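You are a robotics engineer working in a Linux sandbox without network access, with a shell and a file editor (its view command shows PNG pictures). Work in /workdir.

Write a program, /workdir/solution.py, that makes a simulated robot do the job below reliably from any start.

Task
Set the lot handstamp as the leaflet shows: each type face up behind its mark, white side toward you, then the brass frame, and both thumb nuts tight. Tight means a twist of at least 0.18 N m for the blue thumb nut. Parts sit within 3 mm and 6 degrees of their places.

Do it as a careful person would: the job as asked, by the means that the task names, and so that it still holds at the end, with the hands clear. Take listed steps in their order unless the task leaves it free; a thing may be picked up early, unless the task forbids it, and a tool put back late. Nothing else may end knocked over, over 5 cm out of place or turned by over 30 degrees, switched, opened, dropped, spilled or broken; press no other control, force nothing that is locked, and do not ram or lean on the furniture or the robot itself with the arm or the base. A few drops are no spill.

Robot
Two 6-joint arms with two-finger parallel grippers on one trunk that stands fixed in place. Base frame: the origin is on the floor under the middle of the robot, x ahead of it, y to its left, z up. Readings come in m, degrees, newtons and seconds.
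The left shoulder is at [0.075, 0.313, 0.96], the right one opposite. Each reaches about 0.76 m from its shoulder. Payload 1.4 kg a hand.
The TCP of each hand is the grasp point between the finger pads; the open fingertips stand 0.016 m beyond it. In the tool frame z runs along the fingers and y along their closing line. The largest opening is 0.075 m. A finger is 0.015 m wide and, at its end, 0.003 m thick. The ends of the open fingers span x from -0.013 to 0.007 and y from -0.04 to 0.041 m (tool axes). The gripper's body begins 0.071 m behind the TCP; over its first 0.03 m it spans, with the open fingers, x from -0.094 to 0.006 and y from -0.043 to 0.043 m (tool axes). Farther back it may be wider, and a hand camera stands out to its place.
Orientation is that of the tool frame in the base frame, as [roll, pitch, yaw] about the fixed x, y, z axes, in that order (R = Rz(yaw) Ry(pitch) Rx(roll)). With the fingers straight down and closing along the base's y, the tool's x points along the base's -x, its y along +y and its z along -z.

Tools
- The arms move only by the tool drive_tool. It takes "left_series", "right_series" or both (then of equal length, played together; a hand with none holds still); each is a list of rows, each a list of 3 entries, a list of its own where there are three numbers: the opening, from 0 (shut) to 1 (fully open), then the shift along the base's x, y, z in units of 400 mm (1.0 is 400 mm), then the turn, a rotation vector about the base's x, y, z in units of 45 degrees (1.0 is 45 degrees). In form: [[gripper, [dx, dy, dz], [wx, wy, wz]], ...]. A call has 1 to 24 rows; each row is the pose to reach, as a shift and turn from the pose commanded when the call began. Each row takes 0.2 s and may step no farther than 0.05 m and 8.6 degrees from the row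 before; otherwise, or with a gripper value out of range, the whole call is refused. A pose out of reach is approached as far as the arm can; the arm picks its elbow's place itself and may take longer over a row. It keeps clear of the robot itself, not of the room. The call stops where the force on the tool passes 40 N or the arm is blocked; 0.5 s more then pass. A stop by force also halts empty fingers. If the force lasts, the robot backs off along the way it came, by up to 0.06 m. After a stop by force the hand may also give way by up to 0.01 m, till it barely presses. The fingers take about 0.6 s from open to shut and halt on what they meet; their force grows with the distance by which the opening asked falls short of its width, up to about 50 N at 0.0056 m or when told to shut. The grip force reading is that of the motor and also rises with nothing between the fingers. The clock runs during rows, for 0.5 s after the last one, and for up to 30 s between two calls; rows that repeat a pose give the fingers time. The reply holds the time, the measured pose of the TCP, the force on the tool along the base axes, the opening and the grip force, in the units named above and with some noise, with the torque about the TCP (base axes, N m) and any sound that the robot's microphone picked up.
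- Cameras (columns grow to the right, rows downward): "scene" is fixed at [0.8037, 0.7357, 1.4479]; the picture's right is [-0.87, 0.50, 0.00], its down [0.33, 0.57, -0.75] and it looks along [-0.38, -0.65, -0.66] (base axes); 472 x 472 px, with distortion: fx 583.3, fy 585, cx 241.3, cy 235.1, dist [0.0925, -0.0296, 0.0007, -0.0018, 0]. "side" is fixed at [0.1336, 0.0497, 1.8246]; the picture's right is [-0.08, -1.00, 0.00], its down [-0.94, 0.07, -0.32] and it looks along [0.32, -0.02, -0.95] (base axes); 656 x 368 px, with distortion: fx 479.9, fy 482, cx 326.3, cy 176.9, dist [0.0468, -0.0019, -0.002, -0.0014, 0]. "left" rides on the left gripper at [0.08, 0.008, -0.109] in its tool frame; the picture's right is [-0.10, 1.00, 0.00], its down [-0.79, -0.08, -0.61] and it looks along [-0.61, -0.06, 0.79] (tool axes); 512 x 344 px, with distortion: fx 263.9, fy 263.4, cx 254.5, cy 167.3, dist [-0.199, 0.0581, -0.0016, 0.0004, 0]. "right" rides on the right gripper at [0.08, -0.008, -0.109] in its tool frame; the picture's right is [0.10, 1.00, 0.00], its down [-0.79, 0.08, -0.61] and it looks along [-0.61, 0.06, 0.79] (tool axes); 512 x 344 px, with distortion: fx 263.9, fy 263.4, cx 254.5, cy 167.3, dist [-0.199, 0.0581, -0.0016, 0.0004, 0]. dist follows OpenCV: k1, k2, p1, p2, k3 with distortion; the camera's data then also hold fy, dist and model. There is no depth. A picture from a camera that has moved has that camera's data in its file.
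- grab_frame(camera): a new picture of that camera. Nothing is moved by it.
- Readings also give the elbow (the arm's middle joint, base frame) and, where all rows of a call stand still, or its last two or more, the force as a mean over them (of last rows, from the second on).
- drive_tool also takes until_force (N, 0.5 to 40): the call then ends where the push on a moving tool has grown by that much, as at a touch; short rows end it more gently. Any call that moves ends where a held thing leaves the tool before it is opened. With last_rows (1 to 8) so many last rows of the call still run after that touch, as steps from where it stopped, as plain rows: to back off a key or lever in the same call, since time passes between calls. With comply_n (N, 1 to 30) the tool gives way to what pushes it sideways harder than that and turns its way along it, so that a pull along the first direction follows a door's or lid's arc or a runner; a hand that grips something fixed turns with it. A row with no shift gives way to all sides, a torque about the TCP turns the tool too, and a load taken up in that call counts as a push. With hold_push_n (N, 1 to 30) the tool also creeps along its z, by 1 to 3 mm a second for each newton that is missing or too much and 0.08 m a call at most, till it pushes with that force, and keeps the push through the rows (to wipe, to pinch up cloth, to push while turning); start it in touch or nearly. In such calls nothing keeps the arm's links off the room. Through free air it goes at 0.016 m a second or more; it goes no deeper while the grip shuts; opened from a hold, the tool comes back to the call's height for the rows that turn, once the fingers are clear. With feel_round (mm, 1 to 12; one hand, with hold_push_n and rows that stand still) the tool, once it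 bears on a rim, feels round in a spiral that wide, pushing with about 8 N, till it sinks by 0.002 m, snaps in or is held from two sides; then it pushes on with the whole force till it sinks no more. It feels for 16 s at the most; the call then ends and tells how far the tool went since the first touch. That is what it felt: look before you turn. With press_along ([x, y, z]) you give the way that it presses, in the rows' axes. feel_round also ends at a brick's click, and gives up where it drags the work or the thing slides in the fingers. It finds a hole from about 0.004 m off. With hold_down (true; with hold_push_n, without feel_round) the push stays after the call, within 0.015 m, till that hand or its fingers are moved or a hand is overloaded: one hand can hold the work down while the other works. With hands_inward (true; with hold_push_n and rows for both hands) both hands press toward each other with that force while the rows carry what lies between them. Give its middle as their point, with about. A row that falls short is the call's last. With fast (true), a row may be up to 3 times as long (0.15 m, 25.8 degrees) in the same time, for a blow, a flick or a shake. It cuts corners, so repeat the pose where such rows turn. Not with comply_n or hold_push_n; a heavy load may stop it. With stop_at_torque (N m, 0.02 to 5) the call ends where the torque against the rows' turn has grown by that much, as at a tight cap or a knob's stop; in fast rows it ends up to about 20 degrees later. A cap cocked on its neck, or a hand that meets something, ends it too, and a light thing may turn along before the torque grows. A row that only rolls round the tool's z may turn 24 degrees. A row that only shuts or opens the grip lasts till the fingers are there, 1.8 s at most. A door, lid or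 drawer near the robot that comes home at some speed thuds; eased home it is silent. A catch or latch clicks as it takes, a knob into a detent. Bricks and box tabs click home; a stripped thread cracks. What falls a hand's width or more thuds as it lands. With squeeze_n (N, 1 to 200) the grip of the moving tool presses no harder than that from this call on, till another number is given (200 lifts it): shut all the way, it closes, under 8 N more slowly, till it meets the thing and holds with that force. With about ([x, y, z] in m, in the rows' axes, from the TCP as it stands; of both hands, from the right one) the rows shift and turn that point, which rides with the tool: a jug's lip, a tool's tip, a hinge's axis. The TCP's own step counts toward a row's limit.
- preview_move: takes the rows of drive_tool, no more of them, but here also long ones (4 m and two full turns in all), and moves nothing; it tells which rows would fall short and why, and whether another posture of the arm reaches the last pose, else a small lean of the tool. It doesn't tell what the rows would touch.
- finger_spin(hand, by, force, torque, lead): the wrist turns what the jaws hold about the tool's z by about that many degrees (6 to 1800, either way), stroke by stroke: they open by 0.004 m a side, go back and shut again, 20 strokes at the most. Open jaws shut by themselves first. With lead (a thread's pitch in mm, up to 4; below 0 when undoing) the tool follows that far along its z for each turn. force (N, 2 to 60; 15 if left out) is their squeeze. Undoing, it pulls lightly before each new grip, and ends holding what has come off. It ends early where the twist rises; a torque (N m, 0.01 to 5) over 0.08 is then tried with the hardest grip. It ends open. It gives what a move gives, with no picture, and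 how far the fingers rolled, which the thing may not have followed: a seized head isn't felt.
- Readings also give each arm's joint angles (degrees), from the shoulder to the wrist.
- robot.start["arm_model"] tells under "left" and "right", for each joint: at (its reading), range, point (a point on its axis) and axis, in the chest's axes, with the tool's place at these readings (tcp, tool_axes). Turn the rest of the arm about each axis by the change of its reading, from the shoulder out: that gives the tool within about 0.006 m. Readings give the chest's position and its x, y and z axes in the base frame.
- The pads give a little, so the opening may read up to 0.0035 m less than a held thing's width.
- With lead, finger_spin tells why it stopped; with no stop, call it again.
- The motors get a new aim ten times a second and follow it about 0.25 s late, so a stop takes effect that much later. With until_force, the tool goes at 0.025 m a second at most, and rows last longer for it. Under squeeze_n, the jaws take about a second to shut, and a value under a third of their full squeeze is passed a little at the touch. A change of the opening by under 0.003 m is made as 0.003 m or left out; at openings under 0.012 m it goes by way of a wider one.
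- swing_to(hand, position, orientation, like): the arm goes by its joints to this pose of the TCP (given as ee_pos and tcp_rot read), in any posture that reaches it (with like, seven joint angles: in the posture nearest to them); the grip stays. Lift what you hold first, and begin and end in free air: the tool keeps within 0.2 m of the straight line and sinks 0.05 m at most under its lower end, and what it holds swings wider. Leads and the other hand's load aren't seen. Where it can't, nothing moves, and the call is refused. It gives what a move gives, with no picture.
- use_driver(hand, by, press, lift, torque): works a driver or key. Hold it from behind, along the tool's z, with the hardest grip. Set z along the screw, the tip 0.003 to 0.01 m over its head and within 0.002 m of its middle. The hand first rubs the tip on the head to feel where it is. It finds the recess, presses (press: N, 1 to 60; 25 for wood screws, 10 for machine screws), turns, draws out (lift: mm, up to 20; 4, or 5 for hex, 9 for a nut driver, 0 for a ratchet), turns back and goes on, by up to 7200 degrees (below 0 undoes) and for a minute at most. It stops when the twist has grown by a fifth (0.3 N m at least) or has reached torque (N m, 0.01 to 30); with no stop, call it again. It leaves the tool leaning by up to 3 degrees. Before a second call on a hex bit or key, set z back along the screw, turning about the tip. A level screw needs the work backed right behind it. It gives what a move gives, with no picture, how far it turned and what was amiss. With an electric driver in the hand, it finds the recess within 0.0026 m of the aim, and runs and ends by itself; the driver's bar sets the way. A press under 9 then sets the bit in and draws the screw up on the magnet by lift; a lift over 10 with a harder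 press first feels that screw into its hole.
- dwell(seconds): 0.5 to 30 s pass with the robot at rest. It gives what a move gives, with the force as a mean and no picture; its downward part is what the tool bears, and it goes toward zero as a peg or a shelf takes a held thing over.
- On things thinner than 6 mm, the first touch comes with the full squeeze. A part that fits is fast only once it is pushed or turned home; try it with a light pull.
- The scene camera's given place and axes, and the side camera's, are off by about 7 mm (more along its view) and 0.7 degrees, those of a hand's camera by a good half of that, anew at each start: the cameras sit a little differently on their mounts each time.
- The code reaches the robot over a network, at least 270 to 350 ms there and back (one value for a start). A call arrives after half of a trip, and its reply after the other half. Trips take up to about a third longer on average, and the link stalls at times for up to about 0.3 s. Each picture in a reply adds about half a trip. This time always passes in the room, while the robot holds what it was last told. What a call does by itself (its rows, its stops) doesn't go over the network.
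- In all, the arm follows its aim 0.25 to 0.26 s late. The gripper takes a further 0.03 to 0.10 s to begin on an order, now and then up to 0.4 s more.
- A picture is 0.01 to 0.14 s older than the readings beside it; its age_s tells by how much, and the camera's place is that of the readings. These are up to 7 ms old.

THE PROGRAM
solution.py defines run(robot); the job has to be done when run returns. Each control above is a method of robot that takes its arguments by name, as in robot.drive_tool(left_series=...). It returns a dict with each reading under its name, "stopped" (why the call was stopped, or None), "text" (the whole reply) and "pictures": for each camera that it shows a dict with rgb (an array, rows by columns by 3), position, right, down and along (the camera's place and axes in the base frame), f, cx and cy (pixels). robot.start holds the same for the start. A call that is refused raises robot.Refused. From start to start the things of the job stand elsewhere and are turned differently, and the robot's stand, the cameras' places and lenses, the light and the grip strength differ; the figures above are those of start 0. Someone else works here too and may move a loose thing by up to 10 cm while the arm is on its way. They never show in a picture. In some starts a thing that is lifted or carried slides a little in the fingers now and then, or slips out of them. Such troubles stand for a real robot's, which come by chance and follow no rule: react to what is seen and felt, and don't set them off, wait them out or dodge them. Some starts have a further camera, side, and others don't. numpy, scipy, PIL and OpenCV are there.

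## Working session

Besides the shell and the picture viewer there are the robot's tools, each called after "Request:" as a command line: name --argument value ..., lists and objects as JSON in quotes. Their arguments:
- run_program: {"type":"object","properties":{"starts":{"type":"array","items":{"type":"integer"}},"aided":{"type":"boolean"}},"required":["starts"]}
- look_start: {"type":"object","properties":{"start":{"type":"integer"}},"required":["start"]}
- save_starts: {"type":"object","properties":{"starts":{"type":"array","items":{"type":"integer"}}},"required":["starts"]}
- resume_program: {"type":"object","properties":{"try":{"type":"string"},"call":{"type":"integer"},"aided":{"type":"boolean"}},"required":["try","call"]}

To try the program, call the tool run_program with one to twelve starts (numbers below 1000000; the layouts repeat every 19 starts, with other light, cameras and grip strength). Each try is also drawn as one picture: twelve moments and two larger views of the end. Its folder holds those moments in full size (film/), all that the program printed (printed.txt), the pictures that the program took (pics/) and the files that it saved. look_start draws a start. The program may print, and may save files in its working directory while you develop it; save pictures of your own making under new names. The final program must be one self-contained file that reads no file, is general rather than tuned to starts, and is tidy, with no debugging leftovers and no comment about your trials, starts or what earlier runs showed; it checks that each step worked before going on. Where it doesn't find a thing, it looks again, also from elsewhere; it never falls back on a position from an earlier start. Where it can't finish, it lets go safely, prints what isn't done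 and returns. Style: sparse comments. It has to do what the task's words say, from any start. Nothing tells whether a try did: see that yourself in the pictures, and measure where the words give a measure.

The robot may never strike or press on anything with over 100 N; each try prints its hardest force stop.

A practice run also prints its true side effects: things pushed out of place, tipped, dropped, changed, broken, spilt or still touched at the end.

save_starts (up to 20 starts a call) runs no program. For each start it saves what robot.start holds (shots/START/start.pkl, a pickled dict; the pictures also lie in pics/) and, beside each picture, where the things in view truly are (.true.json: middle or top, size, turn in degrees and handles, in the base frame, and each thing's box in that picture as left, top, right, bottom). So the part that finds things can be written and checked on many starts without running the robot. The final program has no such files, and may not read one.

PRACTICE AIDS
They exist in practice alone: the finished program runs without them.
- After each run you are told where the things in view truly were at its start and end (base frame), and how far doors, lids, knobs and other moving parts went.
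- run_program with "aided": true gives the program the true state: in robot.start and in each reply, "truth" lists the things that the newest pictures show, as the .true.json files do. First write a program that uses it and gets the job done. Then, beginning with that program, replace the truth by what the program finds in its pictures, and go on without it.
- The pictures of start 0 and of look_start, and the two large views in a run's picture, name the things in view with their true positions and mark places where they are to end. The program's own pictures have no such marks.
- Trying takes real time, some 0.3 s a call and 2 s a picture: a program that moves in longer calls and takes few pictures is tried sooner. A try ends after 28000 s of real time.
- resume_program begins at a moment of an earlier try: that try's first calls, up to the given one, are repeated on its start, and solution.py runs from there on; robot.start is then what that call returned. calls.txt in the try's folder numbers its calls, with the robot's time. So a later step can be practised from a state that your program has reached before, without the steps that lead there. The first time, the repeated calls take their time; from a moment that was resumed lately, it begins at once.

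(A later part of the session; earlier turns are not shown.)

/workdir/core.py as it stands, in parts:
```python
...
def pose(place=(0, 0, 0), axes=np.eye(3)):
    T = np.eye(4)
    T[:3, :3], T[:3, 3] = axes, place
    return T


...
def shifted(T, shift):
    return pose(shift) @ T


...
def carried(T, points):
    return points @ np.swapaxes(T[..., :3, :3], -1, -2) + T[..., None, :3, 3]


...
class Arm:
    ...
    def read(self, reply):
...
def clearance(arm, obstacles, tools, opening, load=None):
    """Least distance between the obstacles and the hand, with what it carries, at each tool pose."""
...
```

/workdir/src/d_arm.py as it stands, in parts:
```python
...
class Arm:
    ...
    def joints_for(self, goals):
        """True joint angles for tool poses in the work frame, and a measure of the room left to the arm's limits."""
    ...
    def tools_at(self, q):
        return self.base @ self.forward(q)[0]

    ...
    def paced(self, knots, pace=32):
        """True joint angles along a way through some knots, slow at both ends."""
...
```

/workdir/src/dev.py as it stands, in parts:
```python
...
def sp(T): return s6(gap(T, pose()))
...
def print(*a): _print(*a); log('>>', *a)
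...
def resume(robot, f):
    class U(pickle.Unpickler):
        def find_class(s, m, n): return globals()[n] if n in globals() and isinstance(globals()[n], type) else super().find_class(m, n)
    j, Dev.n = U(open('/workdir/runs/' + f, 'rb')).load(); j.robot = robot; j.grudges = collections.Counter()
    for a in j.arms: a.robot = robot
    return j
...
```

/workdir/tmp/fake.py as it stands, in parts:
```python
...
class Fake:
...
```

```bash
cd /workdir; cat src/f_bench.py
```

```text
# ------------------------------------------------------------------- bench

class Bench:
    """The arms and all that is known of the things before them."""

    def __init__(self, robot):
        self.robot = robot
        self.rng = np.random.default_rng(0)
        self.arms = [Arm(robot, side) for side in ('left', 'right')]
        self.board, self.block = make_board(), make_block()
        self.bodies = [self.board, self.block, make_leaflet()]
        self.active = self.view = None
        self.found, self.last_seen = {}, {}
        self.whim, self.grudges = 0, collections.Counter()

    def loose(self):
        return [b for b in self.bodies if b.kind != 'fixed' and b.holder is None and not b.seated]

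    def place_of(self, body):
        return body.T

    def obstacles(self, *without):
        return Boxes([b for body in self.bodies if body.holder is None and body not in without
                      for b in body.solid.placed(self.place_of(body))])

    def whims(self, count, size=0):
        """Random costs, so that what has failed is next tried in another way."""
        return (size + self.whim) * self.rng.random(count)

    def forget(self, body):
        self.bodies.remove(body)
        self.last_seen[body.name] = body.middle

    # Moving

    def travel(self, arm, goal, opening=None):
        """Goes to a tool pose by the shortest of a few ways that keeps clear of everything."""
        obstacles, start = self.obstacles(), arm.tool
        load = carried(arm.grip, arm.held.outline) if arm.held else None
        width = opening or arm.opening
        if arm.joints_for(goal)[1] < 2 or clearance(arm, obstacles, [goal], width, load)[0] < 0:
            raise Trouble('a pose is out of the %s hand\'s reach' % arm.side)
        best = -np.inf, None
        for slant, level, back in itertools.product((0.25, 0.7), (0, 110, 150), (0, 40, 80, 130)):
            ends = [shifted(T, (-slant * rise, 0, rise)) for T in (start, goal) for rise in [max(level - T[2, 3], 0)]]
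            vias = ends + [shifted(T, (-max(back + min(T[0, 3], 0), 0), 0, 0)) for T in ends]
            q, room = arm.joints_for(np.array([vias[0], vias[2], vias[3], vias[1], goal]))
            path = arm.paced(np.vstack([arm.joints, q[(room > 3) | (np.arange(5) == 4)]]))
            tools = arm.tools_at(path)
            needed = np.minimum.reduce([np.full(len(path), 14.0)] + [
                clearance(arm, obstacles, [T], width, load)[0] - 1.5 + 0.2 * norm(tools[:, :3, 3] - T[:3, 3], axis=1)
                for T in (start, goal)])
            best = max(best, ((clearance(arm, obstacles, tools, width, load) - needed).min(), path), key=by_first)
            if best[0] >= 0:
                break
        if best[0] < -6:
            raise Trouble('no free way for the %s hand' % arm.side)
        arm.follow(best[1], opening)

    def park(self, arm):
        goal = arm.base @ pose((230, 480 * arm.mirror, 950), DOWN)
        if norm(gap(goal, arm.tool)[:3]) > 40:
            self.travel(arm, goal)

    def use(self, arm):
        if self.active is not arm:
            self.park(self.arms[1 - self.arms.index(arm)])
            self.active = arm

    def view_from(self, target, distance, arms=None, facing=None, whim=0, spare=15, opening=FULL_OPENING):
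        """Brings a hand to where a point lies some way beyond its fingertips, in its camera's sight."""
        ways = np.array(list(itertools.product(range(-120, 121, 20), range(-20, 41 if facing is None else 26, 15), (1, 1.35))))
        tools = np.array([grip_pose(target, yaw, tilt) @ pose(-Z * distance * far) for yaw, tilt, far in ways])
        yaws, tilts, fars = ways.T
        taste = (yaws / 60) ** 2 if facing is None else 12 * np.sin((yaws - facing) * DEG) ** 2
        taste = taste + ((tilts - 12) / 20) ** 2 + 6 * (fars - 1) + self.whims(len(ways), whim)
        arms, obstacles = arms or self.arms, self.obstacles()
        costs = np.array([reach_costs(arm, tools) + taste + 1.5 * (arm is not self.active) for arm in arms])
        for k, i in zip(*np.unravel_index(np.argsort(costs, None)[:np.isfinite(costs).sum()], costs.shape)):
            eye = (tools[i] @ arms[k].mount)[:3, 3]
            if (clearance(arms[k], obstacles, tools[i:i + 1], opening)[0] > spare
                    and obstacles.cast(eye, unit(target - eye)[None])[0][0] > norm(target - eye) - 45):
                self.use(arms[k])
                self.travel(arms[k], tools[i], opening)
                return arms[k]
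        raise Trouble('no place to look from')

    # Seeing

    def place_camera(self, view, doubt):
        """Moves a view's camera to where the things at rest fit best; gives the share of edges that do."""
        expected = view.T
        edges = Edges(view, self.bodies, 5, [body for body in self.bodies if body.holder is None])
        if len(edges) < 30:
            return 0

        def tried(start, reaches=(8, 5, 3, 2)):
            view.T = start
            return align(view, edges, expected, doubt, reaches), view.T

        best = tried(expected)
        if best[0] < 0.7 or np.trace(doubt[:3, :3]) > 200:
            faces = np.array([carried(b.T, FACE * Z[None])[0] for b in self.bodies if b.kind == 'type'])
            view.T = expected
            best = max([best] + [tried(T) for T in camera_guesses(view, 2 * doubt, faces.reshape(-1, 3))], key=by_first)
        for k in range(60):
            if best[0] > 0.7 - 0.004 * k:
                break
            centre, size = (best[1], 0.1) if k % 2 else (expected, 1 + k / 10)
            start = nudged(centre, self.rng.multivariate_normal(np.zeros(6), size * doubt))
            best = max(best, tried(start, (12, 8, 5, 3, 2)), key=by_first)
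        view.T = best[1]
        return best[0]

    def look(self, arm):
        """Takes a picture and updates the arm's calibration and the things in view."""
        view = self.view = arm.picture()
        expected, self.found = view.T, {}
        for _ in range(2):
            view.T, doubt = expected, arm.camera_doubt()
            self.share = self.place_camera(view, doubt)
            if self.share > 0.4:
                break
            arm.distrust()
        else:
            raise Unseen('the %s camera does not make out the board' % arm.side)
        if arm.held:
            self.follow_held(arm)
        self.edges = Edges(view, self.bodies)
        camera_doubt, found = adjust(view, self.edges, expected, doubt, (5, 4, 3, 3, 2, 2))
        arm.learn(view.T, camera_doubt)
        for body, (T, body_doubt, count, share) in found.items():
            self.found[body] = count, share
            if count < 12 or share < 0.45 or body is self.board:
                continue
            if body.holder:
                arm.grip = arm.mount @ inv(view.T) @ T
            else:
                body.T, body.doubt = T, (body_doubt + body.doubt) / 2
                body.sure |= not body.standing_type and count > 25 and share > 0.6
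        arm.carry()

    def fit_alone(self, body):
        """How well one body's edges can be fitted to the last picture, and its pose then."""
        edges = Edges(self.view, [b for b in self.bodies if b is not body] + [body], only=[body])
        if len(edges) < 12:
            return 0, body.T
        T, _, count, share = adjust(self.view, edges, self.view.T, spread(0.001, 0.001), (5, 4, 3, 2, 2))[1][body]
        return share * min(count / 25, 1), T

    def follow_held(self, arm):
        """Expects the held thing where it was, unless the last picture shows that it has slid or swung."""
        body, tool = arm.held, self.view.T @ inv(arm.mount)
        pads, before, down = tool @ pose(10 * Z), tool @ arm.anchor, tool[:3, 1] * tool[2, 1] - Z
        across = unit(np.cross(tool[:3, 1], pads[:3, 3] - self.view.place))
        A = lever(before[:3, 3] - pads[:3, 3]) @ np.kron(np.eye(2), pads[:3, :3])
        body.doubt = A @ spread((1.2, 0.3, 0.6), (0.5, 1.5, 0.5)) @ A.T

        def moved(T, since):
            shift, swing = np.split(gap(T @ inv(since) @ pads, pads), 2)
            return shift @ across, norm(swing) / DEG

        def fitted(start):
            body.T = start
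            share, T = self.fit_alone(body)
            mm, degrees = np.abs(moved(T, before))
            slide = down * moved(T, start)[0] * (down @ across) / max((down @ across) ** 2, 0.1)
            return (share - 0.03 * min(mm, 3) - 0.012 * mm - 0.015 * degrees,
                    shifted(start, slide) if mm > 1.5 or degrees > 5 else before)

        merit, T = 0, before
        if Boxes(self.board.solid.placed(pose()) + self.block.solid.placed(self.block.T)).distance(
                carried(before, body.outline)).min() > 4:
            slides = (0, 2.5) if body.kind == 'frame' else (0, 2.5, 5, 7.5, 10, -3)
            merit, T = max(map(fitted, [before] + [shifted(tool @ arm.taken, down * mm) for mm in slides]), key=by_first)
            if merit < 0.4:
                swung = [pads @ pose(axes=turn(Y * a * DEG)) @ inv(pads) @ before for a in (-16, -8, 8, 16)]
                merit, T = max(map(fitted, swung + [shifted(T, 3 * down) for T in swung]), key=by_first)
                merit -= 0.1
        body.T = T if merit > 0.45 else before
        arm.anchor = arm.grip = inv(tool) @ body.T

    def in_sight(self, points, body=None, farthest=330):
        """The share of some points that the last picture shows."""
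        sight = points - self.view.place
        reach = self.obstacles(body).cast(self.view.place, unit(sight))[0]
        return np.mean(self.view.shows(points) & (norm(sight, axis=1) < np.minimum(reach + 4, farthest)))

    def is_borne(self, points):
        """Whether a thing with this outline would rest on the board or beside it, and not behind the leaflet."""
        frames = [b for b in self.bodies if b.seated and b.kind == 'frame']
        ground = Boxes([b for body in [self.board, self.block] + frames for b in body.solid.placed(body.T)])
        middle = points.mean(0)
        tops = ground.tops(points - 5 * unit((points - middle) * (1, 1, 0)))
        if abs(tops.max() - points[:, 2].min()) > 3 or middle[0] > 250 or middle[0] > 66 and middle[1] > -80:
            return False
        borne = points[tops > tops.max() - 1, :2] - middle[:2]
        return borne.min(0).max() < 3 and borne.max(0).min() > -3

    def covered_by(self, bodies):
        """The pixels of the last picture that some bodies or the hand cover."""
        mask = self.view.hidden.copy()
        for body in bodies:
            points = carried(body.T, body.outline)
            if self.view.shows(points, 0).any():
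                cv2.fillConvexPoly(mask, cv2.convexHull(np.round(self.view.project(points)).astype(np.int32)), 1)
        return cv2.dilate(mask, np.ones((7, 7), np.uint8)) > 0

    def take_stock(self, arm, fallen_types=False):
        """Looks, forgets the parts that have left their places and adds those that are new."""
        self.look(arm)
        paint, before = paints(self.view, arm.tint), list(self.bodies)
        for body in self.loose():
            if body.standing_type:
                continue
            support, covered = likeness(self.view, paint, body, body.T[None])
            count, share = self.found.get(body, (0, 1))
            shown = self.in_sight(carried(body.T, body.outline), body)
            if shown > 0.3 and (support[0] < 0.1 * covered[0] or count > 20 and share < 0.4 and not body.sure
                                or count > 25 and share < 0.2):
                self.forget(body)
        self.read_types(paint)
        self.spot_parts(paint, 'nut', make_nut)
        self.spot_parts(paint, 'brass', make_frame)
        if fallen_types:
            self.spot_parts(paint, 'type', functools.partial(make_type, '?'))
        if any(body not in before for body in self.bodies):
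            self.look(arm)

    def read_types(self, paint):
        view, red, top = self.view, paint[RED] > 0.7, CORNERS * (7, 6, 0)

        def legible(place, farthest=320, flattest=0.55):
            sight = view.place - place
            return norm(sight) < farthest and unit(sight)[2] > flattest and view.shows(place + top).all()

        standing = [b for b in self.loose() if b.standing_type]
        missing = [b for b in standing if legible(b.T[:3, 3] + FACE * Z, 300)
                   and self.in_sight(b.T[:3, 3] + FACE * Z + top, b) == 1 and self.found.get(b, (0, 0))[1] < 0.6]
        for pixel in patches(red & ~self.covered_by(b for b in self.bodies if b.seated or b.holder), 10):
            places = [view.on_level([pixel], level + FACE)[0] for level in LEVELS]
            faces = [Face(view, p) for p in places if legible(p) and self.is_borne(p + top - FACE * Z)]
            face = max(faces, key=lambda f: f.fit - abs(f.T[2, 3]) / 1000, default=None)
            if face is None or face.fit < 0.7:
                continue
            new, close = make_type(face.name[-1], face.T), legible(face.T[:3, 3] + FACE * Z, 260, 0.65)
            body = min(standing, key=lambda b: norm((b.T - face.T)[:2, 3]), default=None)
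            if body and norm((body.T - face.T)[:2, 3]) < 11:
                missing = [b for b in missing if b is not body]
                lead = face.lead(body.name, body.T)
                away = (face.best(face.like(body.name, body.T, 9))[2] - body.T)[:3, 3] * (1, 1, 0)
                if norm(away) < 3 and lead > -0.04 * body.sure:
                    body.sure |= close and lead > 0.04
                    if close and self.found.get(body, (0, 0))[1] < 0.45:
                        body.T, self.found[body] = shifted(body.T, away), (0, 0.5)
                    continue
                if body.sure and not close:
                    continue
                standing.remove(body)
                self.forget(body)
            elif likeness(view, paint, new, new.T[None])[0][0] < 0 and self.fit_alone(new)[0] < 0.6:
                continue
            new.sure = close and face.lead(face.name, face.T) > 0.04
            for twin in self.loose():
                twin.sure &= twin.name != new.name
            self.bodies.append(new)
        for body in missing:
            self.forget(body)

    def spot_parts(self, paint, material, make):
        """Adds parts that lie flat, from patches of their colour that nothing known accounts for."""
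        view, sample = self.view, make(pose())
        known = [b for b in self.bodies if b.kind == sample.kind or b.kind != 'fixed' and material == 'type']
        mask = (paint[MATERIALS.index(material)] > 0.3) & ~self.covered_by(known)
        size = np.ptp(sample.outline, axis=0).max()
        for pixel in patches(cv2.erode(mask.astype(np.uint8), np.ones((3, 3))), 60)[:5]:
            fits = []
            for level, attitude in itertools.product(LEVELS, sample.attitudes()):
                place = view.on_level([pixel], level + 7)[0] - 7 * Z
                seeds = [yawed(place, yaw) for yaw in range(0, 360, 15)]
                seeds = [T for T in seeds if self.is_borne(carried(T @ attitude, sample.outline))]
                if seeds and norm(place - view.place) < 380:
                    sizes = np.array([3, size / 12, 0, 0, 0, 8 * DEG])
                    fits.append(fit_shape(view, paint, sample, seeds, attitude, sizes, self.rng))
            best = 0.5, None
            for _, purity, T in sorted(fits, key=by_first, reverse=True)[:4]:
                points = carried(T, sample.outline)
                if (purity > 0.4 and self.is_borne(points) and self.in_sight(points, farthest=400) > 0.5
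                        and self.obstacles(self.board, self.block).distance(points).min() > -3):
                    best = max(best, self.fit_alone(make(T)), key=by_first)
            if best[1] is not None:
                self.bodies.append(make(best[1]))

    def find(self, name, near=np.zeros(3)):
        """The loose part of a name, or else a fallen type that may be it; looks for it as far as needed."""
        grid = np.array(list(itertools.product((-120, -10), range(-290, 291, 145), [15])) + [(120, -160, 15), (120, -290, 15)])
        last = self.last_seen.get(name)
        places = sorted(grid, key=lambda p: norm(p - (near if last is None else last)))
        places = ([] if last is None else [np.r_[last[:2], 15]]) + places + places
        kin, visited = name.split()[0], []

        def visits(body):
            return sum(norm(body.middle - place) < 15 for place in visited)

        for _ in range(70):
            parts = [b for b in self.loose() if b.name.startswith(kin)]
            parts.sort(key=lambda b: (b.name != name, norm(b.middle - near)))
            for body in parts:
                body.sure |= body.standing_type and body.name != UNREAD and visits(body) > 1
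                if body.sure and body.name in (name, UNREAD):
                    return body
            body = next((b for b in parts if not b.sure and visits(b) < 3), None)
            if not body and not places:
                break
            with contextlib.suppress(Trouble):
                if body:
                    visited.append(body.middle)
                    arm = self.view_from(body.middle, 110 if body.kind == 'frame' else 55, whim=4 * (visits(body) - 1),
                                         facing=yaw_of(body.T) if body.standing_type else None)
                else:
                    arm = self.view_from(places.pop(0), 90, whim=4 * (len(places) < len(grid)))
                self.take_stock(arm, kin == 'type' and not (body and body.standing_type))
        raise Trouble('the %s was not found' % name)

    # Getting to know the place

    def find_work(self):
        """Places the work frame roughly, from the red type faces in their racks."""
        pictures = self.robot.start['pictures']
        for attempt in range(4):
            finds = {name: find_board(View(p, camera_pose(p))) for name, p in pictures.items()}
            good = [T for name, (filled, T) in finds.items()
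                    if filled >= 7 and (attempt or name not in ('left', 'right'))]
            if good:
                origin = nudged(good[0], np.mean([gap(T, good[0]) for T in good], 0))
                for arm in self.arms:
                    arm.base = inv(origin)
                return
            for arm in self.arms[:attempt]:
                arm.slide(grip_pose((300, (300 - 40 * attempt) * arm.mirror, 1020), -20 * arm.mirror, 0))
            pictures = {name: self.robot.grab_frame(camera=name)['pictures'][name] for name in pictures}
        raise Trouble('the stamp board was not found')

    def calibrate(self, arm, target):
        """Fits a hand's camera to its fingers, and the arm to the board."""
        mount = arm.mount
        for whim in (0, 3, 6, 9):
            self.view_from(target, 150, [arm], whim=whim, spare=40, opening=30)
            shots = [(arm.picture(), arm.opening)]
            arm.set_opening(FULL_OPENING)
            score, arm.mount = fit_mount(shots + [(arm.picture(), arm.opening)], mount, arm.mirror, self.rng)
            if score > 0.45 - 0.04 * whim:
                with contextlib.suppress(Unseen):
                    self.look(arm)
                    arm.tint = board_tint(self.view, self.bodies)
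                    return
        raise Trouble('the %s camera does not make out the board' % arm.side)

    def survey(self):
        self.find_work()
        self.bodies += [make_type('?', pose((*place, 0))) for place in RACK_PLACES]
        for arm in self.arms:
            rack = np.r_[RACK_PLACES[RACK_PLACES[:, 1] * arm.mirror > 0].mean(0), FACE]
            self.calibrate(arm, rack - 30 * arm.mirror * Y)
            self.take_stock(self.view_from(rack, 70, [arm]))
        self.find(FRAME, np.array([120, -200, 15]))
        for whim in (0, 3, 6):
            arm = self.view_from(BLOCK_TOP * Z, 60, whim=whim)
            self.look(arm)
            self.look(arm)
            if self.found.get(self.block, (0, 0))[1] > 0.7:
                self.block.print_edges = learn_marks(self.view, self.block)
                return
        raise Trouble('the block was not made out')
```

```bash
cd /workdir; cat tmp/mm.py; cat tmp/fake.py | head -60; python tmp/mm.py tmp/o.png 2 0.7 0 runs/050_start181/k088.jpg runs/050_start181/k089.jpg runs/050_start181/k090.jpg runs/050_start181/k091.jpg; ls runs/050_start173/*.ck runs/050_start181/*.ck | xargs -n1 basename | tr '\n' ' '
```

```text
import sys,cv2,numpy as np
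# mm.py out cols scale rot files...
out,cols,sc,rot=sys.argv[1],int(sys.argv[2]),float(sys.argv[3]),int(sys.argv[4])
ims=[]
for f in sys.argv[5:]:
    im=cv2.imread(f)
    if rot: im=im[::-1,::-1]
    im=cv2.resize(im,None,fx=sc,fy=sc,interpolation=cv2.INTER_CUBIC)
    cv2.putText(im,f.split('/')[-1],(5,18),0,0.55,(0,255,255),1)
    ims.append(im)
H=max(i.shape[0] for i in ims);W=max(i.shape[1] for i in ims)
rows=(len(ims)+cols-1)//cols
M=np.zeros((H*rows,W*cols,3),np.uint8)
for j,im in enumerate(ims): M[(j//cols)*H:(j//cols)*H+im.shape[0],(j%cols)*W:(j%cols)*W+im.shape[1]]=im
cv2.imwrite(out,M)
import sys,pickle,json,glob,time; sys.path.insert(0,'/workdir')
import numpy as np
exec(open('/workdir/core.py').read()+open('/workdir/src/dev.py').read())
ORG={0:(528,100),1:(528,-100),2:(428,-50),3:(528,100),4:(428,-50),5:(428,-100),6:(428,-100),7:(428,-100),8:(478,50),9:(428,-50),10:(428,0),11:(528,-100),12:(528,0),13:(528,50),14:(528,50),15:(478,0),16:(528,100),17:(478,50),18:(478,50)}
FRAME_PLACE=(115,-213,12)
class Fake:
    Refused=Exception
    def __init__(s,n): s.start=pickle.load(open(f'/workdir/shots/{n}/start.pkl','rb'))
def job(n):
    j=Job(Fake(n))
    for a in j.arms: a.base=pose(-np.array((*ORG[n%19],722.)))
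    return j
print=_print
c0.ck c117.ck c140.ck c163.ck c187.ck c209.ck c229.ck c24.ck c241.ck c243.ck c275.ck c28.ck c303.ck c70.ck c95.ck c0.ck c105.ck c126.ck c147.ck c170.ck c194.ck c215.ck c227.ck c229.ck c26.ck c30.ck c58.ck c635.ck c636.ck c82.ck 
```

View /workdir/tmp/o.png

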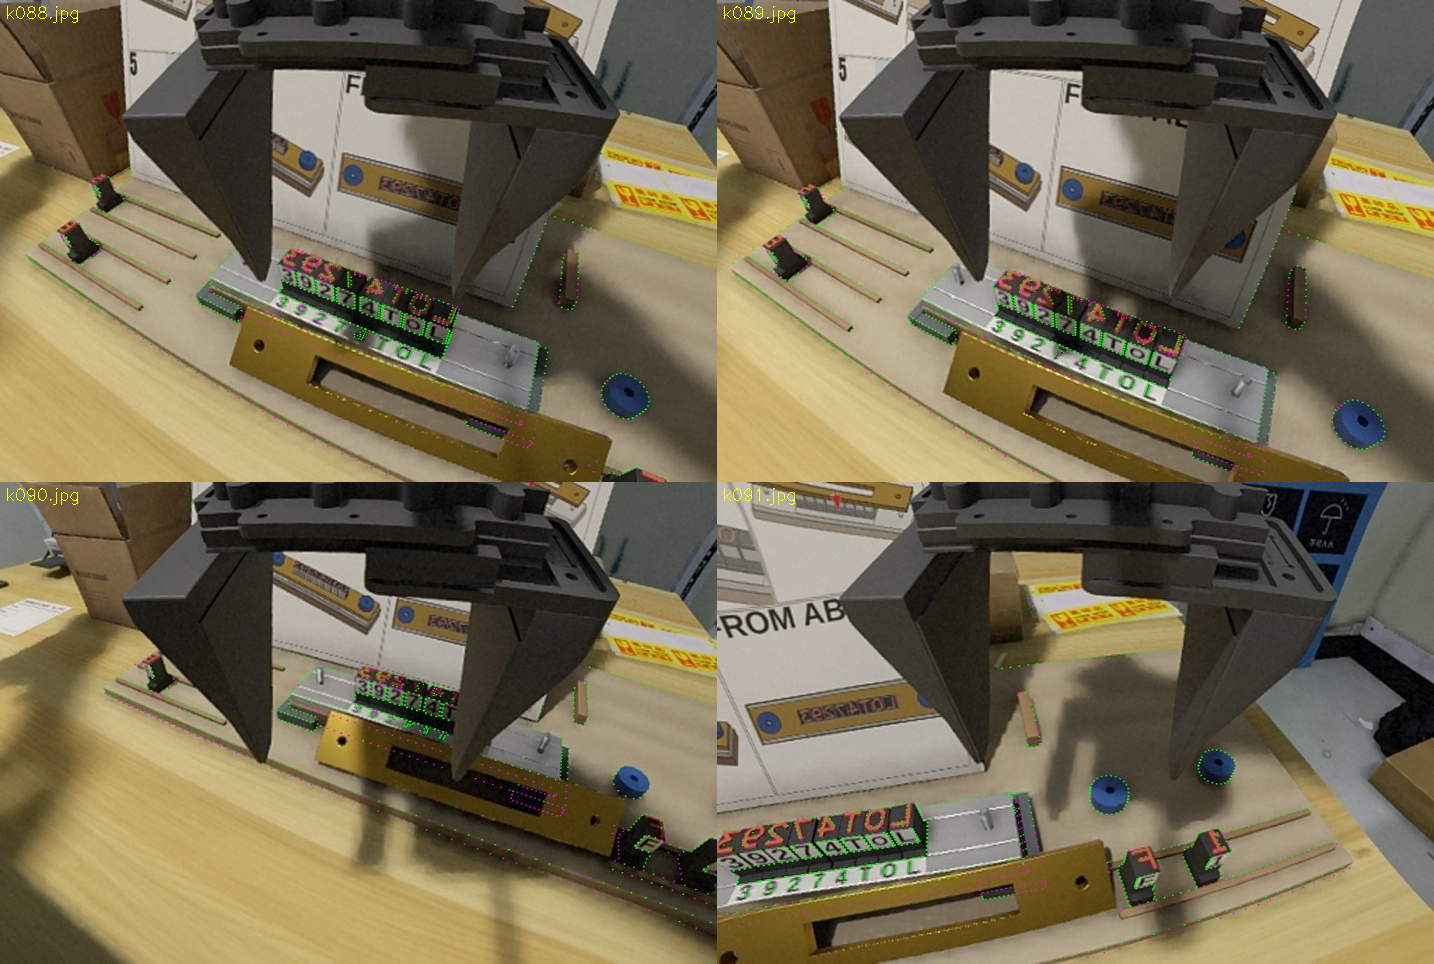

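```bash
cd /workdir; cat > tmp/slips.py <<'E'
import glob,re,sys
n=0;tot=0
for f in sorted(glob.glob('runs/0[345]*/trace.txt')):
    s=open(f).read().split('\n'); last=None; picks=0; ev=[]; prev=''
    for i,l in enumerate(s):
        m=re.match(r'  pick (\w+) ([\w ?]+)\[',l)
        if m: last=m[2]; picks+=1
        if l.startswith('>> Trouble') and ('left the tool' in l or 'slipped' in l):
            at=next((x for x in s[i:i+4] if 'send' in x),'')
            ev.append('%s@%s'%(last,at.split('[')[1].split('|')[0] if at else ''))
    if picks>=8: n+=1; tot+=picks; 
    if ev: print(f[5:17],picks,ev)
print(n,tot)
E
python tmp/slips.py; sed -n 130,150p src/b_model.py; cat src/c_vision2.py | sed -n 1,187p
```

```text
039_start124 14 ['type 4@14.5 173.2 78.3 ']
048_start133 17 ['type T@-82.7 -210.9 72.9 ']
048_start134 19 ['brass frame@113.6 -218.4 158.4 ']
049_start166 25 ['type T@-70.2 -35.9 109.0 ', 'type 2@-43.8 223.0 80.6 ']
050_start181 9 ['brass frame@-27.2 -9.8 174.0 ']
050_start186 14 ['brass frame@12.3 -4.6 82.7 ', 'brass frame@23.4 11.7 122.2 ']
050_start188 13 ['thumb nut@13.7 -229.5 71.2 ']
37 577
        self.seated = self.sure = False
        self.print_edges = np.empty((0, 2, 3))

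    def skin(self):
        return self.looks.skin(5 if self.kind == 'frame' else 2.5)

    def outline(self):
        """Points along the edges, in the body's own frame."""
        ends = carried(self.solid.T, self.solid.half[:, None] * CORNERS)[:, BOX_EDGES].reshape(-1, 2, 3)
        points = np.vstack([np.linspace(a, b, int(norm(b - a) / 10) + 2) for a, b in ends])
        return points[np.unique(np.round(points / 4), axis=0, return_index=True)[1]]

    @property
    def middle(self):
        return carried(self.T, self.outline).mean(0)

    @property
    def standing_type(self):
        return self.kind == 'type' and self.T[2, 2] > 0.9
# ----------------------------------------------------------------- finding

def camera_pose(picture):
    axes = np.transpose([picture[k] for k in ('right', 'down', 'along')])
    return pose(np.array(picture['position']) * 1000, Rotation.from_matrix(axes).as_matrix())


def red_spots(view, distance, most):
    """Pixels of the small red patches that may be type faces about that far away."""
    r, g, b = np.moveaxis(np.log(view.smooth + 10), -1, 0)
    scale = view.focal[0] / distance
    red = cv2.GaussianBlur(r - g - 0.35 * np.maximum(g - b, 0), (0, 0), max(3 * scale, 1))
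    size = int(12 * scale) * 2 + 1
    rise = cv2.morphologyEx(red, cv2.MORPH_TOPHAT, np.ones((2 * size + 1,) * 2))
    peak = (rise >= cv2.dilate(rise, np.ones((size, size)))) & (rise > 0.1) & (view.hidden == 0)
    rows, columns = np.nonzero(peak & (red > np.median(red) + 0.08))
    return np.c_[columns, rows][np.argsort(-rise[rows, columns])[:most]].astype(float)


def find_board(view, level=750):
    """How many rack places a picture shows filled, and the work frame that this gives."""
    pixels = red_spots(view, (view.place[2] - level) / max(-view.T[2, 2], 0.4), 50)
    if len(pixels) < 4:
        return 0, None
    spots = (view.on_level(pixels, level) - view.place)[:, :2] @ (1, 1j)
    places = RACK_PLACES @ (1, 1j)
    a, b = np.nonzero(np.triu(np.abs(places - places[:, None]) > 80))
    scale = (spots - spots[:, None])[..., None] / (places[b] - places[a])
    i, k, pair = np.nonzero((np.abs(np.abs(scale) - 1) < 0.15) & (np.abs(np.angle(scale)) < 30 * DEG))
    if not len(i):
        return 0, None
    guesses = spots[i, None] + scale[i, k, pair][:, None] * (places - places[a[pair], None])
    misses = np.abs(guesses[..., None] - spots)
    best = np.maximum(1 - (misses.min(2) / 14) ** 2, 0).sum(1).argmax()
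    filled = misses[best].min(1) < 10
    scale, middle = np.polyfit(places[filled], spots[misses[best].argmin(1)[filled]], 1)
    origin = view.place + np.array([middle.real, middle.imag, level - view.place[2]]) / abs(scale) - FACE * Z
    both_sides = np.ptp(RACK_PLACES[filled, 1]) > 300
    return filled.sum() * (1 if both_sides else 0.6), yawed(origin, np.angle(scale) / DEG)


def camera_guesses(view, doubt, marks, most=8):
    """Camera poses that put some expected type faces onto red patches."""
    expected, spots, guesses = view.T, red_spots(view, 250, 20), []
    marks = marks[view.shows(marks, -60)]
    if not len(spots) or not len(marks):
        return []
    uv = view.project(marks)
    rates = []
    for step in np.diag([0.1] * 3 + [1e-3] * 3):
        view.T = nudged(expected, step)
        rates.append((view.project(marks) - uv) / step.sum())
    view.T, J = expected, np.stack(rates, -1)
    for first in itertools.product(range(len(marks)), range(len(spots))):
        step, C, merit, pair, free = np.zeros(6), doubt, 0, first, np.ones((len(marks), len(spots)), bool)
        while True:
            miss = spots - (uv + J @ step)[:, None]
            S = inv(J @ C @ np.swapaxes(J, 1, 2) + 9 * np.eye(2))
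            surprise = np.where(free, np.einsum('mni,mij,mnj->mn', miss, S, miss), np.inf)
            m, n = pair or np.unravel_index(surprise.argmin(), surprise.shape)
            if surprise[m, n] > 14:
                break
            gain = C @ J[m].T @ S[m]
            step, C, merit = step + gain @ miss[m, n], C - gain @ J[m] @ C, merit + 14 - surprise[m, n]
            pair, free[m], free[:, n] = None, False, False
        if merit:
            guesses.append((-round(merit, 1), len(guesses), nudged(expected, step)))
    return [T for _, _, T in sorted({g[0]: g for g in guesses}.values())[:most]]


def board_tint(view, bodies):
    """The logarithms of the lit board's colour in a camera."""
    scene = Boxes([b for body in bodies for b in body.looks.placed(body.T)])
    rows, columns = (8 * index for index in np.nonzero(view.hidden[::8, ::8] == 0))
    reach, first, normal = scene.cast(view.place, view.rays(np.c_[columns, rows]))
    on_board = np.isfinite(reach) & (scene.material[first] == MATERIALS.index('board')) & (normal[:, 2] > 0.7)
    logs = np.log(view.smooth[rows[on_board], columns[on_board]] + 10)
    return np.median(logs[logs.mean(1) >= np.median(logs.mean(1))], 0)


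def paints(view, tint):
    """How much each pixel looks like each material of the parts, from -1 to 1."""
    r, g, b = np.moveaxis(np.log(view.smooth + 10) - tint, -1, 0)
    level = (r + g + b) / 3
    around = cv2.morphologyEx(level, cv2.MORPH_CLOSE, np.ones((61, 61)))
    red = (r - g - 0.35 * np.maximum(g - b, 0) - 0.25) / 0.15
    blue, brass = (b - g - 0.42) / 0.15, (g - b - 0.5) / 0.1
    no_shadow = (cv2.GaussianBlur(b - r, (0, 0), 1.5) + 0.03) / 0.12
    black = np.minimum.reduce([(-0.9 - level) / 0.3, (around - level - 0.5) / 0.2, -blue, no_shadow, np.ones_like(r)])
    white = np.minimum((level + 1.1) / 0.3, (b - g - 0.03) / 0.06)
    maps = {'type': black, 'label': white, 'red': red, 'unsure': np.maximum(red, black / 2), 'nut': blue,
            'hole': blue, 'brass': brass}
    return np.clip([maps.get(material, 0 * r) for material in MATERIALS], -1, 1)


def likeness(view, paint, body, poses):
    """For each pose, the pixels that speak for a body there less those against, and all that it covers."""
    points, normals, materials = body.skin
    placed = carried(poses, points)
    sight = view.place - placed
    facing = (normals @ np.swapaxes(poses[:, :3, :3], 1, 2) * sight).sum(-1)
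    pixels = np.maximum(facing, 0) / norm(sight, axis=-1) ** 3 * view.focal[0] ** 2 * view.shows(placed, 1)
    uv = np.clip(np.round(view.project(placed)).astype(int), 0, np.array(paint.shape[:0:-1]) - 1)
    return (pixels * paint[materials, uv[..., 1], uv[..., 0]]).sum(1), pixels.sum(1)


def fit_shape(view, paint, body, seeds, attitude, sizes, rng):
    """Seeks the pose `seed @ attitude` that is most like the picture, by steps in the seed's own axes."""
    poses = np.array(seeds)
    for shrink in (1, 1, 0.6, 0.35, 0.2, 0.1, 0):
        support, covered = likeness(view, paint, body, poses @ attitude)
        k = support.argmax()
        steps = np.vstack([np.zeros(6), rng.normal(0, shrink, (60, 6)) * sizes])
        poses = poses[k] @ np.array([nudged(np.eye(4), step) for step in steps])
    return support[k], support[k] / (covered[k] + 1), poses[0] @ attitude


def patches(mask, least):
    """The middle pixels of a mask's patches, the largest first."""
    joined = cv2.morphologyEx(mask.astype(np.uint8), cv2.MORPH_CLOSE, np.ones((3, 3)))
    stats = cv2.connectedComponentsWithStats(joined)[2][1:]
    return [s[:2] + (s[2:4] - 1) / 2 for s in sorted(stats, key=lambda s: -s[4]) if s[4] >= least]


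def face_grid(half):
    return 0.4 * np.moveaxis(np.mgrid[-half:half + 1, -half:half + 1, :1][..., 0], 0, -1)


@functools.cache
def face_patterns():
    """Pictures of all faces at all yaws, and for each yaw the window that the type's top fills."""
    faces = np.zeros((len(Face.YAWS), len(GLYPHS), 45, 45), np.float32)
    for (k, yaw), (g, strokes) in itertools.product(enumerate(Face.YAWS), enumerate(GLYPHS.values())):
        canvas = np.zeros((225, 225), np.uint8)
        lines = [np.round(s @ turn(Z * yaw * DEG)[:2, :2] * 200 + 1792).astype(np.int32) for s in strokes]
        cv2.polylines(canvas, lines, False, 255, 25, shift=4)
        faces[k, g] = cv2.resize(canvas, (45, 45), interpolation=cv2.INTER_AREA)
    windows = [(np.abs(face_grid(22) @ turn(Z * yaw * DEG)) < (7.7, 6.5, 1)).all(-1).ravel() for yaw in Face.YAWS]
    return faces, np.float32(windows)


class Face:
    """What the top of an upright type near a place reads as, its white side included."""

    YAWS = np.arange(0, 360, 4)
    NAMES = np.array(['type ' + glyph for glyph in GLYPHS])

    def __init__(self, view, place):
        self.place = place
        red = view.sample(view.project(place + face_grid(32)), view.smooth[..., 0] - view.smooth[..., 1])
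        light = cv2.GaussianBlur(cv2.dilate(red, cv2.getStructuringElement(cv2.MORPH_ELLIPSE, (13, 13))), (0, 0), 3)
        red = 100 * red / np.maximum(light, 0.4 * max(light[20:-20, 20:-20].max(), 5))
        shifts = np.lib.stride_tricks.sliding_window_view(red, (45, 45)).reshape(-1, 45 * 45).T
        blur = sum(np.exp(-0.5 * norm(view.project(place + face_grid(7) + z * Z) - view.project(place), axis=-1) ** 2)
                   for z in (-0.6, 0, 0.6))
        faces, windows = face_patterns()
        counts = windows.sum(1, keepdims=True)
        faces = cv2.filter2D(faces.reshape(-1, 45), -1, blur).reshape(len(faces), len(GLYPHS), -1)
        faces = unit(windows[:, None] * (faces - faces @ (windows / counts)[..., None]))
        sizes = np.sqrt(np.maximum(windows @ shifts ** 2 - (windows @ shifts) ** 2 / counts, 1))
        self.maps = np.tensordot(faces, shifts, 1) / sizes[:, None]
        self.fits = self.maps.max(2)
        self.fits += 0.05 * self.white_sides(view, self.best()[2][:3, 3])[:, None]
        self.name, self.fit, self.T = self.best()

    def best(self, allowed=True):
        """The name, fit and pose of the type that fits best."""
        k, g = np.unravel_index(np.where(allowed, self.fits, -1).argmax(), self.fits.shape)
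        foot = self.place + face_grid(10).reshape(-1, 3)[self.maps[k, g].argmax()] - FACE * Z
        return str(self.NAMES[g]), self.maps[k, g].max(), yawed(foot, self.YAWS[k])

    def like(self, name, T, degrees):
        return (self.NAMES == name) & (np.abs((self.YAWS - yaw_of(T) + 180) % 360 - 180) < degrees)[:, None]

    def lead(self, name, T):
        """By how much a type of a name, turned as in a pose, fits better than any other."""
        return self.fits[self.like(name, T, 9)].max(initial=0) - self.fits[~self.like(name, T, 40)].max()

    def white_sides(self, view, foot):
        """For each yaw, from -1 to 1, how well the flank toward the camera agrees with it."""
        turns = np.array([yawed(foot, yaw) for yaw in self.YAWS])
        flank = carried(turns, np.array(list(itertools.product([-8], range(-4, 5, 2), range(10, 31, 2))), float))
        shade = np.log(view.sample(view.project(flank)).mean(-1).clip(0) + 10).reshape(len(turns), 5, -1)
        contrast = np.percentile(shade[..., 5:], 70, (1, 2)) - np.percentile(shade[..., :3], 30, (1, 2))
        facing = -turns[:, :3, 0] @ unit(view.place - foot - 25 * Z)
        white = np.clip((contrast - 0.6) / 0.3, -1, 1) * np.clip(5 * facing - 1, 0, 1) * view.shows(flank).all(1)
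        return white - np.roll(white, len(white) // 2)
```

```bash
cd /workdir; sed -n 1,94p src/d_arm.py; cat > tmp/t1.py <<'E'
exec(open('/workdir/tmp/fake.py').read())
j=resume(Fake(2),'050_start173/c275.ck'); arm=j.active
obstacles,start=j.obstacles(),arm.tool
load=carried(arm.grip,arm.held.outline); width=arm.opening
goal=j.block.T@pose((0,0,25+47.5))@inv(arm.grip)
print(sp(start),sp(goal))
for slant, level, back in itertools.product((0.25, 0.7), (0, 110, 150), (0, 40, 80, 130)):
    ends = [shifted(T, (-slant * rise, 0, rise)) for T in (start, goal) for rise in [max(level - T[2, 3], 0)]]
    vias = ends + [shifted(T, (-max(back + min(T[0, 3], 0), 0), 0, 0)) for T in ends]
    q, room = arm.joints_for(np.array([vias[0], vias[2], vias[3], vias[1], goal]))
    path = arm.paced(np.vstack([arm.joints, q[(room > 3) | (np.arange(5) == 4)]]))
    tools = arm.tools_at(path)
    needed = np.minimum.reduce([np.full(len(path), 14.0)] + [clearance(arm, obstacles, [T], width, load)[0] - 1.5 + 0.2 * norm(tools[:, :3, 3] - T[:3, 3], axis=1) for T in (start, goal)])
    c=clearance(arm, obstacles, tools, width, load); k=(c-needed).argmin()
    print(slant,level,back,room.round(),'%.1f'%(c-needed)[k],'%.1f'%c[k],tools[k,:3,3],'%.1f'%clearance(arm, obstacles, tools[k:k+1], width)[0])
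E
python tmp/t1.py
```

```text
# -------------------------------------------------------------------- arms

JOINTS = [0, 1, 3, 4, 5, 6]
PLAY = np.array([0.45, 1.55, 1.1, 0.9, 0.7, 0.7]) * DEG
BACKLASH = 0.14 * DEG
STIFFNESS = np.array([80, 80, 80, 10, 10, 10]) * 1000.0
TREMBLE = PLAY * (1, 1, -1, 1, 1, 1)
DOWN = np.diag([-1.0, 1.0, -1.0])
FULL_OPENING = 75.0
WRIST = np.array([-44.0, 0, -166])
# The arm follows badly with its elbow straighter than this.
LEAST_BEND = 35 * DEG
MISHAPS = ('out of reach', 'a pose was out of reach'), ('leant on', 'the arm touched something')


class Arm:
    """One arm with its camera. Its joint offsets and its place are learnt from what it sees."""

    def __init__(self, robot, side):
        self.robot, self.side = robot, side
        self.mirror = 1 if side == 'left' else -1
        model = robot.start['arm_model'][side]
        chest = np.array(robot.start['chest position'])
        self.zero = np.radians(model['at'])[JOINTS]
        self.limits = np.radians(model['range'])[JOINTS].T
        self.pivots = (np.array(model['point'])[JOINTS] + chest) * 1000
        self.axes = unit(np.array(model['axis'])[JOINTS])
        self.zero_pose = pose((np.array(model['tcp']) + chest) * 1000,
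                              Rotation.from_matrix(np.transpose(model['tool_axes'])).as_matrix())
        self.base = pose()
        self.errors = np.zeros((3, 6))
        self.doubt = np.diag(np.r_[30, 30, 30, DEG * np.r_[0.4, 0.4, 2, 1, 1.2, 1.2, 4, 3, 3, 0, 3, 3, 3, 0, 0],
                                   np.full(6, BACKLASH)] ** 2)
        self.reading = self.zero
        self.held = self.way = self.tint = None
        # The held thing in the tool frame: as it was taken, after it has slid, and as last seen.
        self.taken = self.anchor = self.grip = None
        self.read(robot.start)
        self.aim, self.sag, self.burden = self.reading.copy(), np.zeros(6), 0
        self.asked = self.opening
        self.mount = self.told_mount = inv(self.forward(self.reading)[0]) @ camera_pose(robot.start['pictures'][side])

    def forward(self, q):
        """Tool poses in the base frame and their Jacobians."""
        shape = q.shape[:-1]
        R, t, pivots, axes = np.broadcast_to(np.eye(3), shape + (3, 3)), np.zeros(shape + (3,)), [], []
        for i, (pivot, axis) in enumerate(zip(self.pivots, self.axes)):
            pivots.append(R @ pivot + t)
            axes.append(R @ axis)
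            K, angle = skew(axis), (q[..., i] - self.zero[i])[..., None, None]
            R = R @ (np.eye(3) + np.sin(angle) * K + (1 - np.cos(angle)) * (K @ K))
            t = pivots[-1] - R @ pivot
        T = np.zeros(shape + (4, 4))
        T[..., :3, :3], T[..., :3, 3], T[..., 3, 3] = R, t, 1
        T = T @ self.zero_pose
        pivots, axes = np.stack(pivots, -2), np.stack(axes, -2)
        J = np.concatenate([np.cross(axes, T[..., None, :3, 3] - pivots), axes], -1)
        return T, np.swapaxes(J, -1, -2)

    def inverse(self, goals, q):
        """Joint angles for tool poses in the base frame, and how far they miss."""
        q = np.broadcast_to(q, goals.shape[:-2] + (6,)).copy()
        scale = np.array([1, 1, 1, 200, 200, 200])
        for _ in range(30):
            T, J = self.forward(q)
            miss, J = gap(goals, T) * scale, J * scale[:, None]
            if np.abs(miss).max() < 0.01:
                break
            Jt = np.swapaxes(J, -1, -2)
            step = solve(Jt @ J + 20 * np.eye(6), Jt @ miss[..., None])[..., 0]
            q = np.clip(q + step / np.maximum(np.abs(step).max(-1, keepdims=True) / 0.5, 1), *self.limits)
        return q, norm(miss, axis=-1)

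    def joints_for(self, goals):
        """True joint angles for tool poses in the work frame, and a measure of the room left to the arm's limits."""
        goals = inv(self.base) @ goals
        q = np.tile(np.array([0, 30, 95, 45, 90, 0]) * DEG, goals.shape[:-2] + (1,))
        out = carried(goals, WRIST[None])[..., 0, :] - self.pivots[0]
        heading = np.arctan2(out[..., 1], out[..., 0])
        facing = np.arctan2(-goals[..., 1, 0], -goals[..., 0, 0])
        q[..., 0] = -self.mirror * heading
        q[..., 5] = np.clip(self.mirror * ((facing - heading + np.pi) % (2 * np.pi) - np.pi), -2, 2)
        q, miss = self.inverse(goals, q)
        readings = q - self.error(q)
        to_limit = np.minimum(readings - self.limits[0], self.limits[1] - readings).min(-1)
        return q, np.where(miss < 0.5, np.minimum(2 * (readings[..., 2] - LEAST_BEND), 4 * to_limit) / DEG, -miss)

    def motor_rims(self, tool):
        """Points round the wrist motor, which stands out from the hand on the side away from the shoulder."""
        wrist = carried(tool, WRIST[None])[0]
        out = unit(np.cross(tool[:3, 2], np.cross(Z, wrist - carried(self.base, self.pivots[:1])[0])))
        angles = np.arange(12)[:, None] * 30 * DEG
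        rim = 33 * (np.cos(angles) * tool[:3, 2] + np.sin(angles) * np.cross(out, tool[:3, 2]))
        return np.vstack([wrist + far * out + rim for far in (45, 65, 85)])
[118.8 -212.1 109.2 | -127.2 126.5 -0.3] [0.3 -0.9 91.0 | 127.0 -126.5 1.6]
0.25 0 0 [46. 46. 67. 67. 67.] -31.5 -17.9 [ 107.5 -173.6  106.4] -15.2
0.25 0 40 [46. 83. 92. 67. 67.] -18.5 -4.5 [  58.6 -147.9  104.5] -4.5
0.25 0 80 [ 46. 112. 113.  67.  67.] -8.2 5.8 [  73.9 -210.7  111. ] 21.1
0.25 0 130 [ 46. 142. 134.  67.  67.] -10.2 3.8 [  70.7 -208.5  113.9] 19.5
0.25 110 0 [46. 46. 66. 66. 67.] -31.0 -17.7 [ 107.3 -175.5  110.3] -14.6
0.25 110 40 [46. 83. 89. 66. 67.] -17.7 -3.7 [  67.5 -173.1  110.2] -3.7
0.25 110 80 [ 46. 112. 109.  66.  67.] -8.2 5.8 [  73.1 -210.7  111.9] 21.3
0.25 110 130 [ 46. 142. 130.  66.  67.] -10.4 3.6 [  72.1 -208.6  114.8] 19.6
0.25 150 0 [44. 44. 62. 62. 67.] -23.7 -9.7 [  99.7 -182.2  150.2] -8.9
0.25 150 40 [44. 80. 78. 62. 67.] -9.3 4.7 [  52.9 -154.5  150.3] 4.7
0.25 150 80 [ 44. 108. 100.  62.  67.] -8.1 5.9 [  89.2 -210.9  152.1] 20.5
0.25 150 130 [ 44. 138. 121.  62.  67.] -9.1 4.9 [  88.3 -209.9  153.9] 19.6
0.7 0 0 [46. 46. 67. 67. 67.] -31.5 -17.9 [ 107.5 -173.6  106.4] -15.2
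0.7 0 40 [46. 83. 92. 67. 67.] -18.5 -4.5 [  58.6 -147.9  104.5] -4.5
0.7 0 80 [ 46. 112. 113.  67.  67.] -8.2 5.8 [  73.9 -210.7  111. ] 21.1
0.7 0 130 [ 46. 142. 134.  67.  67.] -10.2 3.8 [  70.7 -208.5  113.9] 19.5
0.7 110 0 [47. 47. 72. 72. 67.] -29.8 -16.4 [ 106.  -175.   110.3] -13.3
0.7 110 40 [47. 83. 89. 72. 67.] -17.3 -3.3 [  68.7 -177.7  110.2] -3.3
0.7 110 80 [ 47. 112. 109.  72.  67.] -8.3 5.7 [  73.9 -210.7  111.9] 21.1
0.7 110 130 [ 47. 142. 130.  72.  67.] -10.0 4.0 [  70.6 -208.5  114.8] 19.5
0.7 150 0 [62. 62. 79. 79. 67.] -16.6 -2.6 [  68.4 -150.6  150.4] -2.6
0.7 150 40 [62. 94. 79. 79. 67.] -7.0 7.0 [  87.  -212.   150.2] 21.7
0.7 150 80 [ 62. 120. 100.  79.  67.] -7.1 6.9 [  87.1 -211.8  150.4] 21.6
0.7 150 130 [ 62. 146. 121.  79.  67.] -7.3 6.7 [  87.2 -211.7  150.7] 21.5
```

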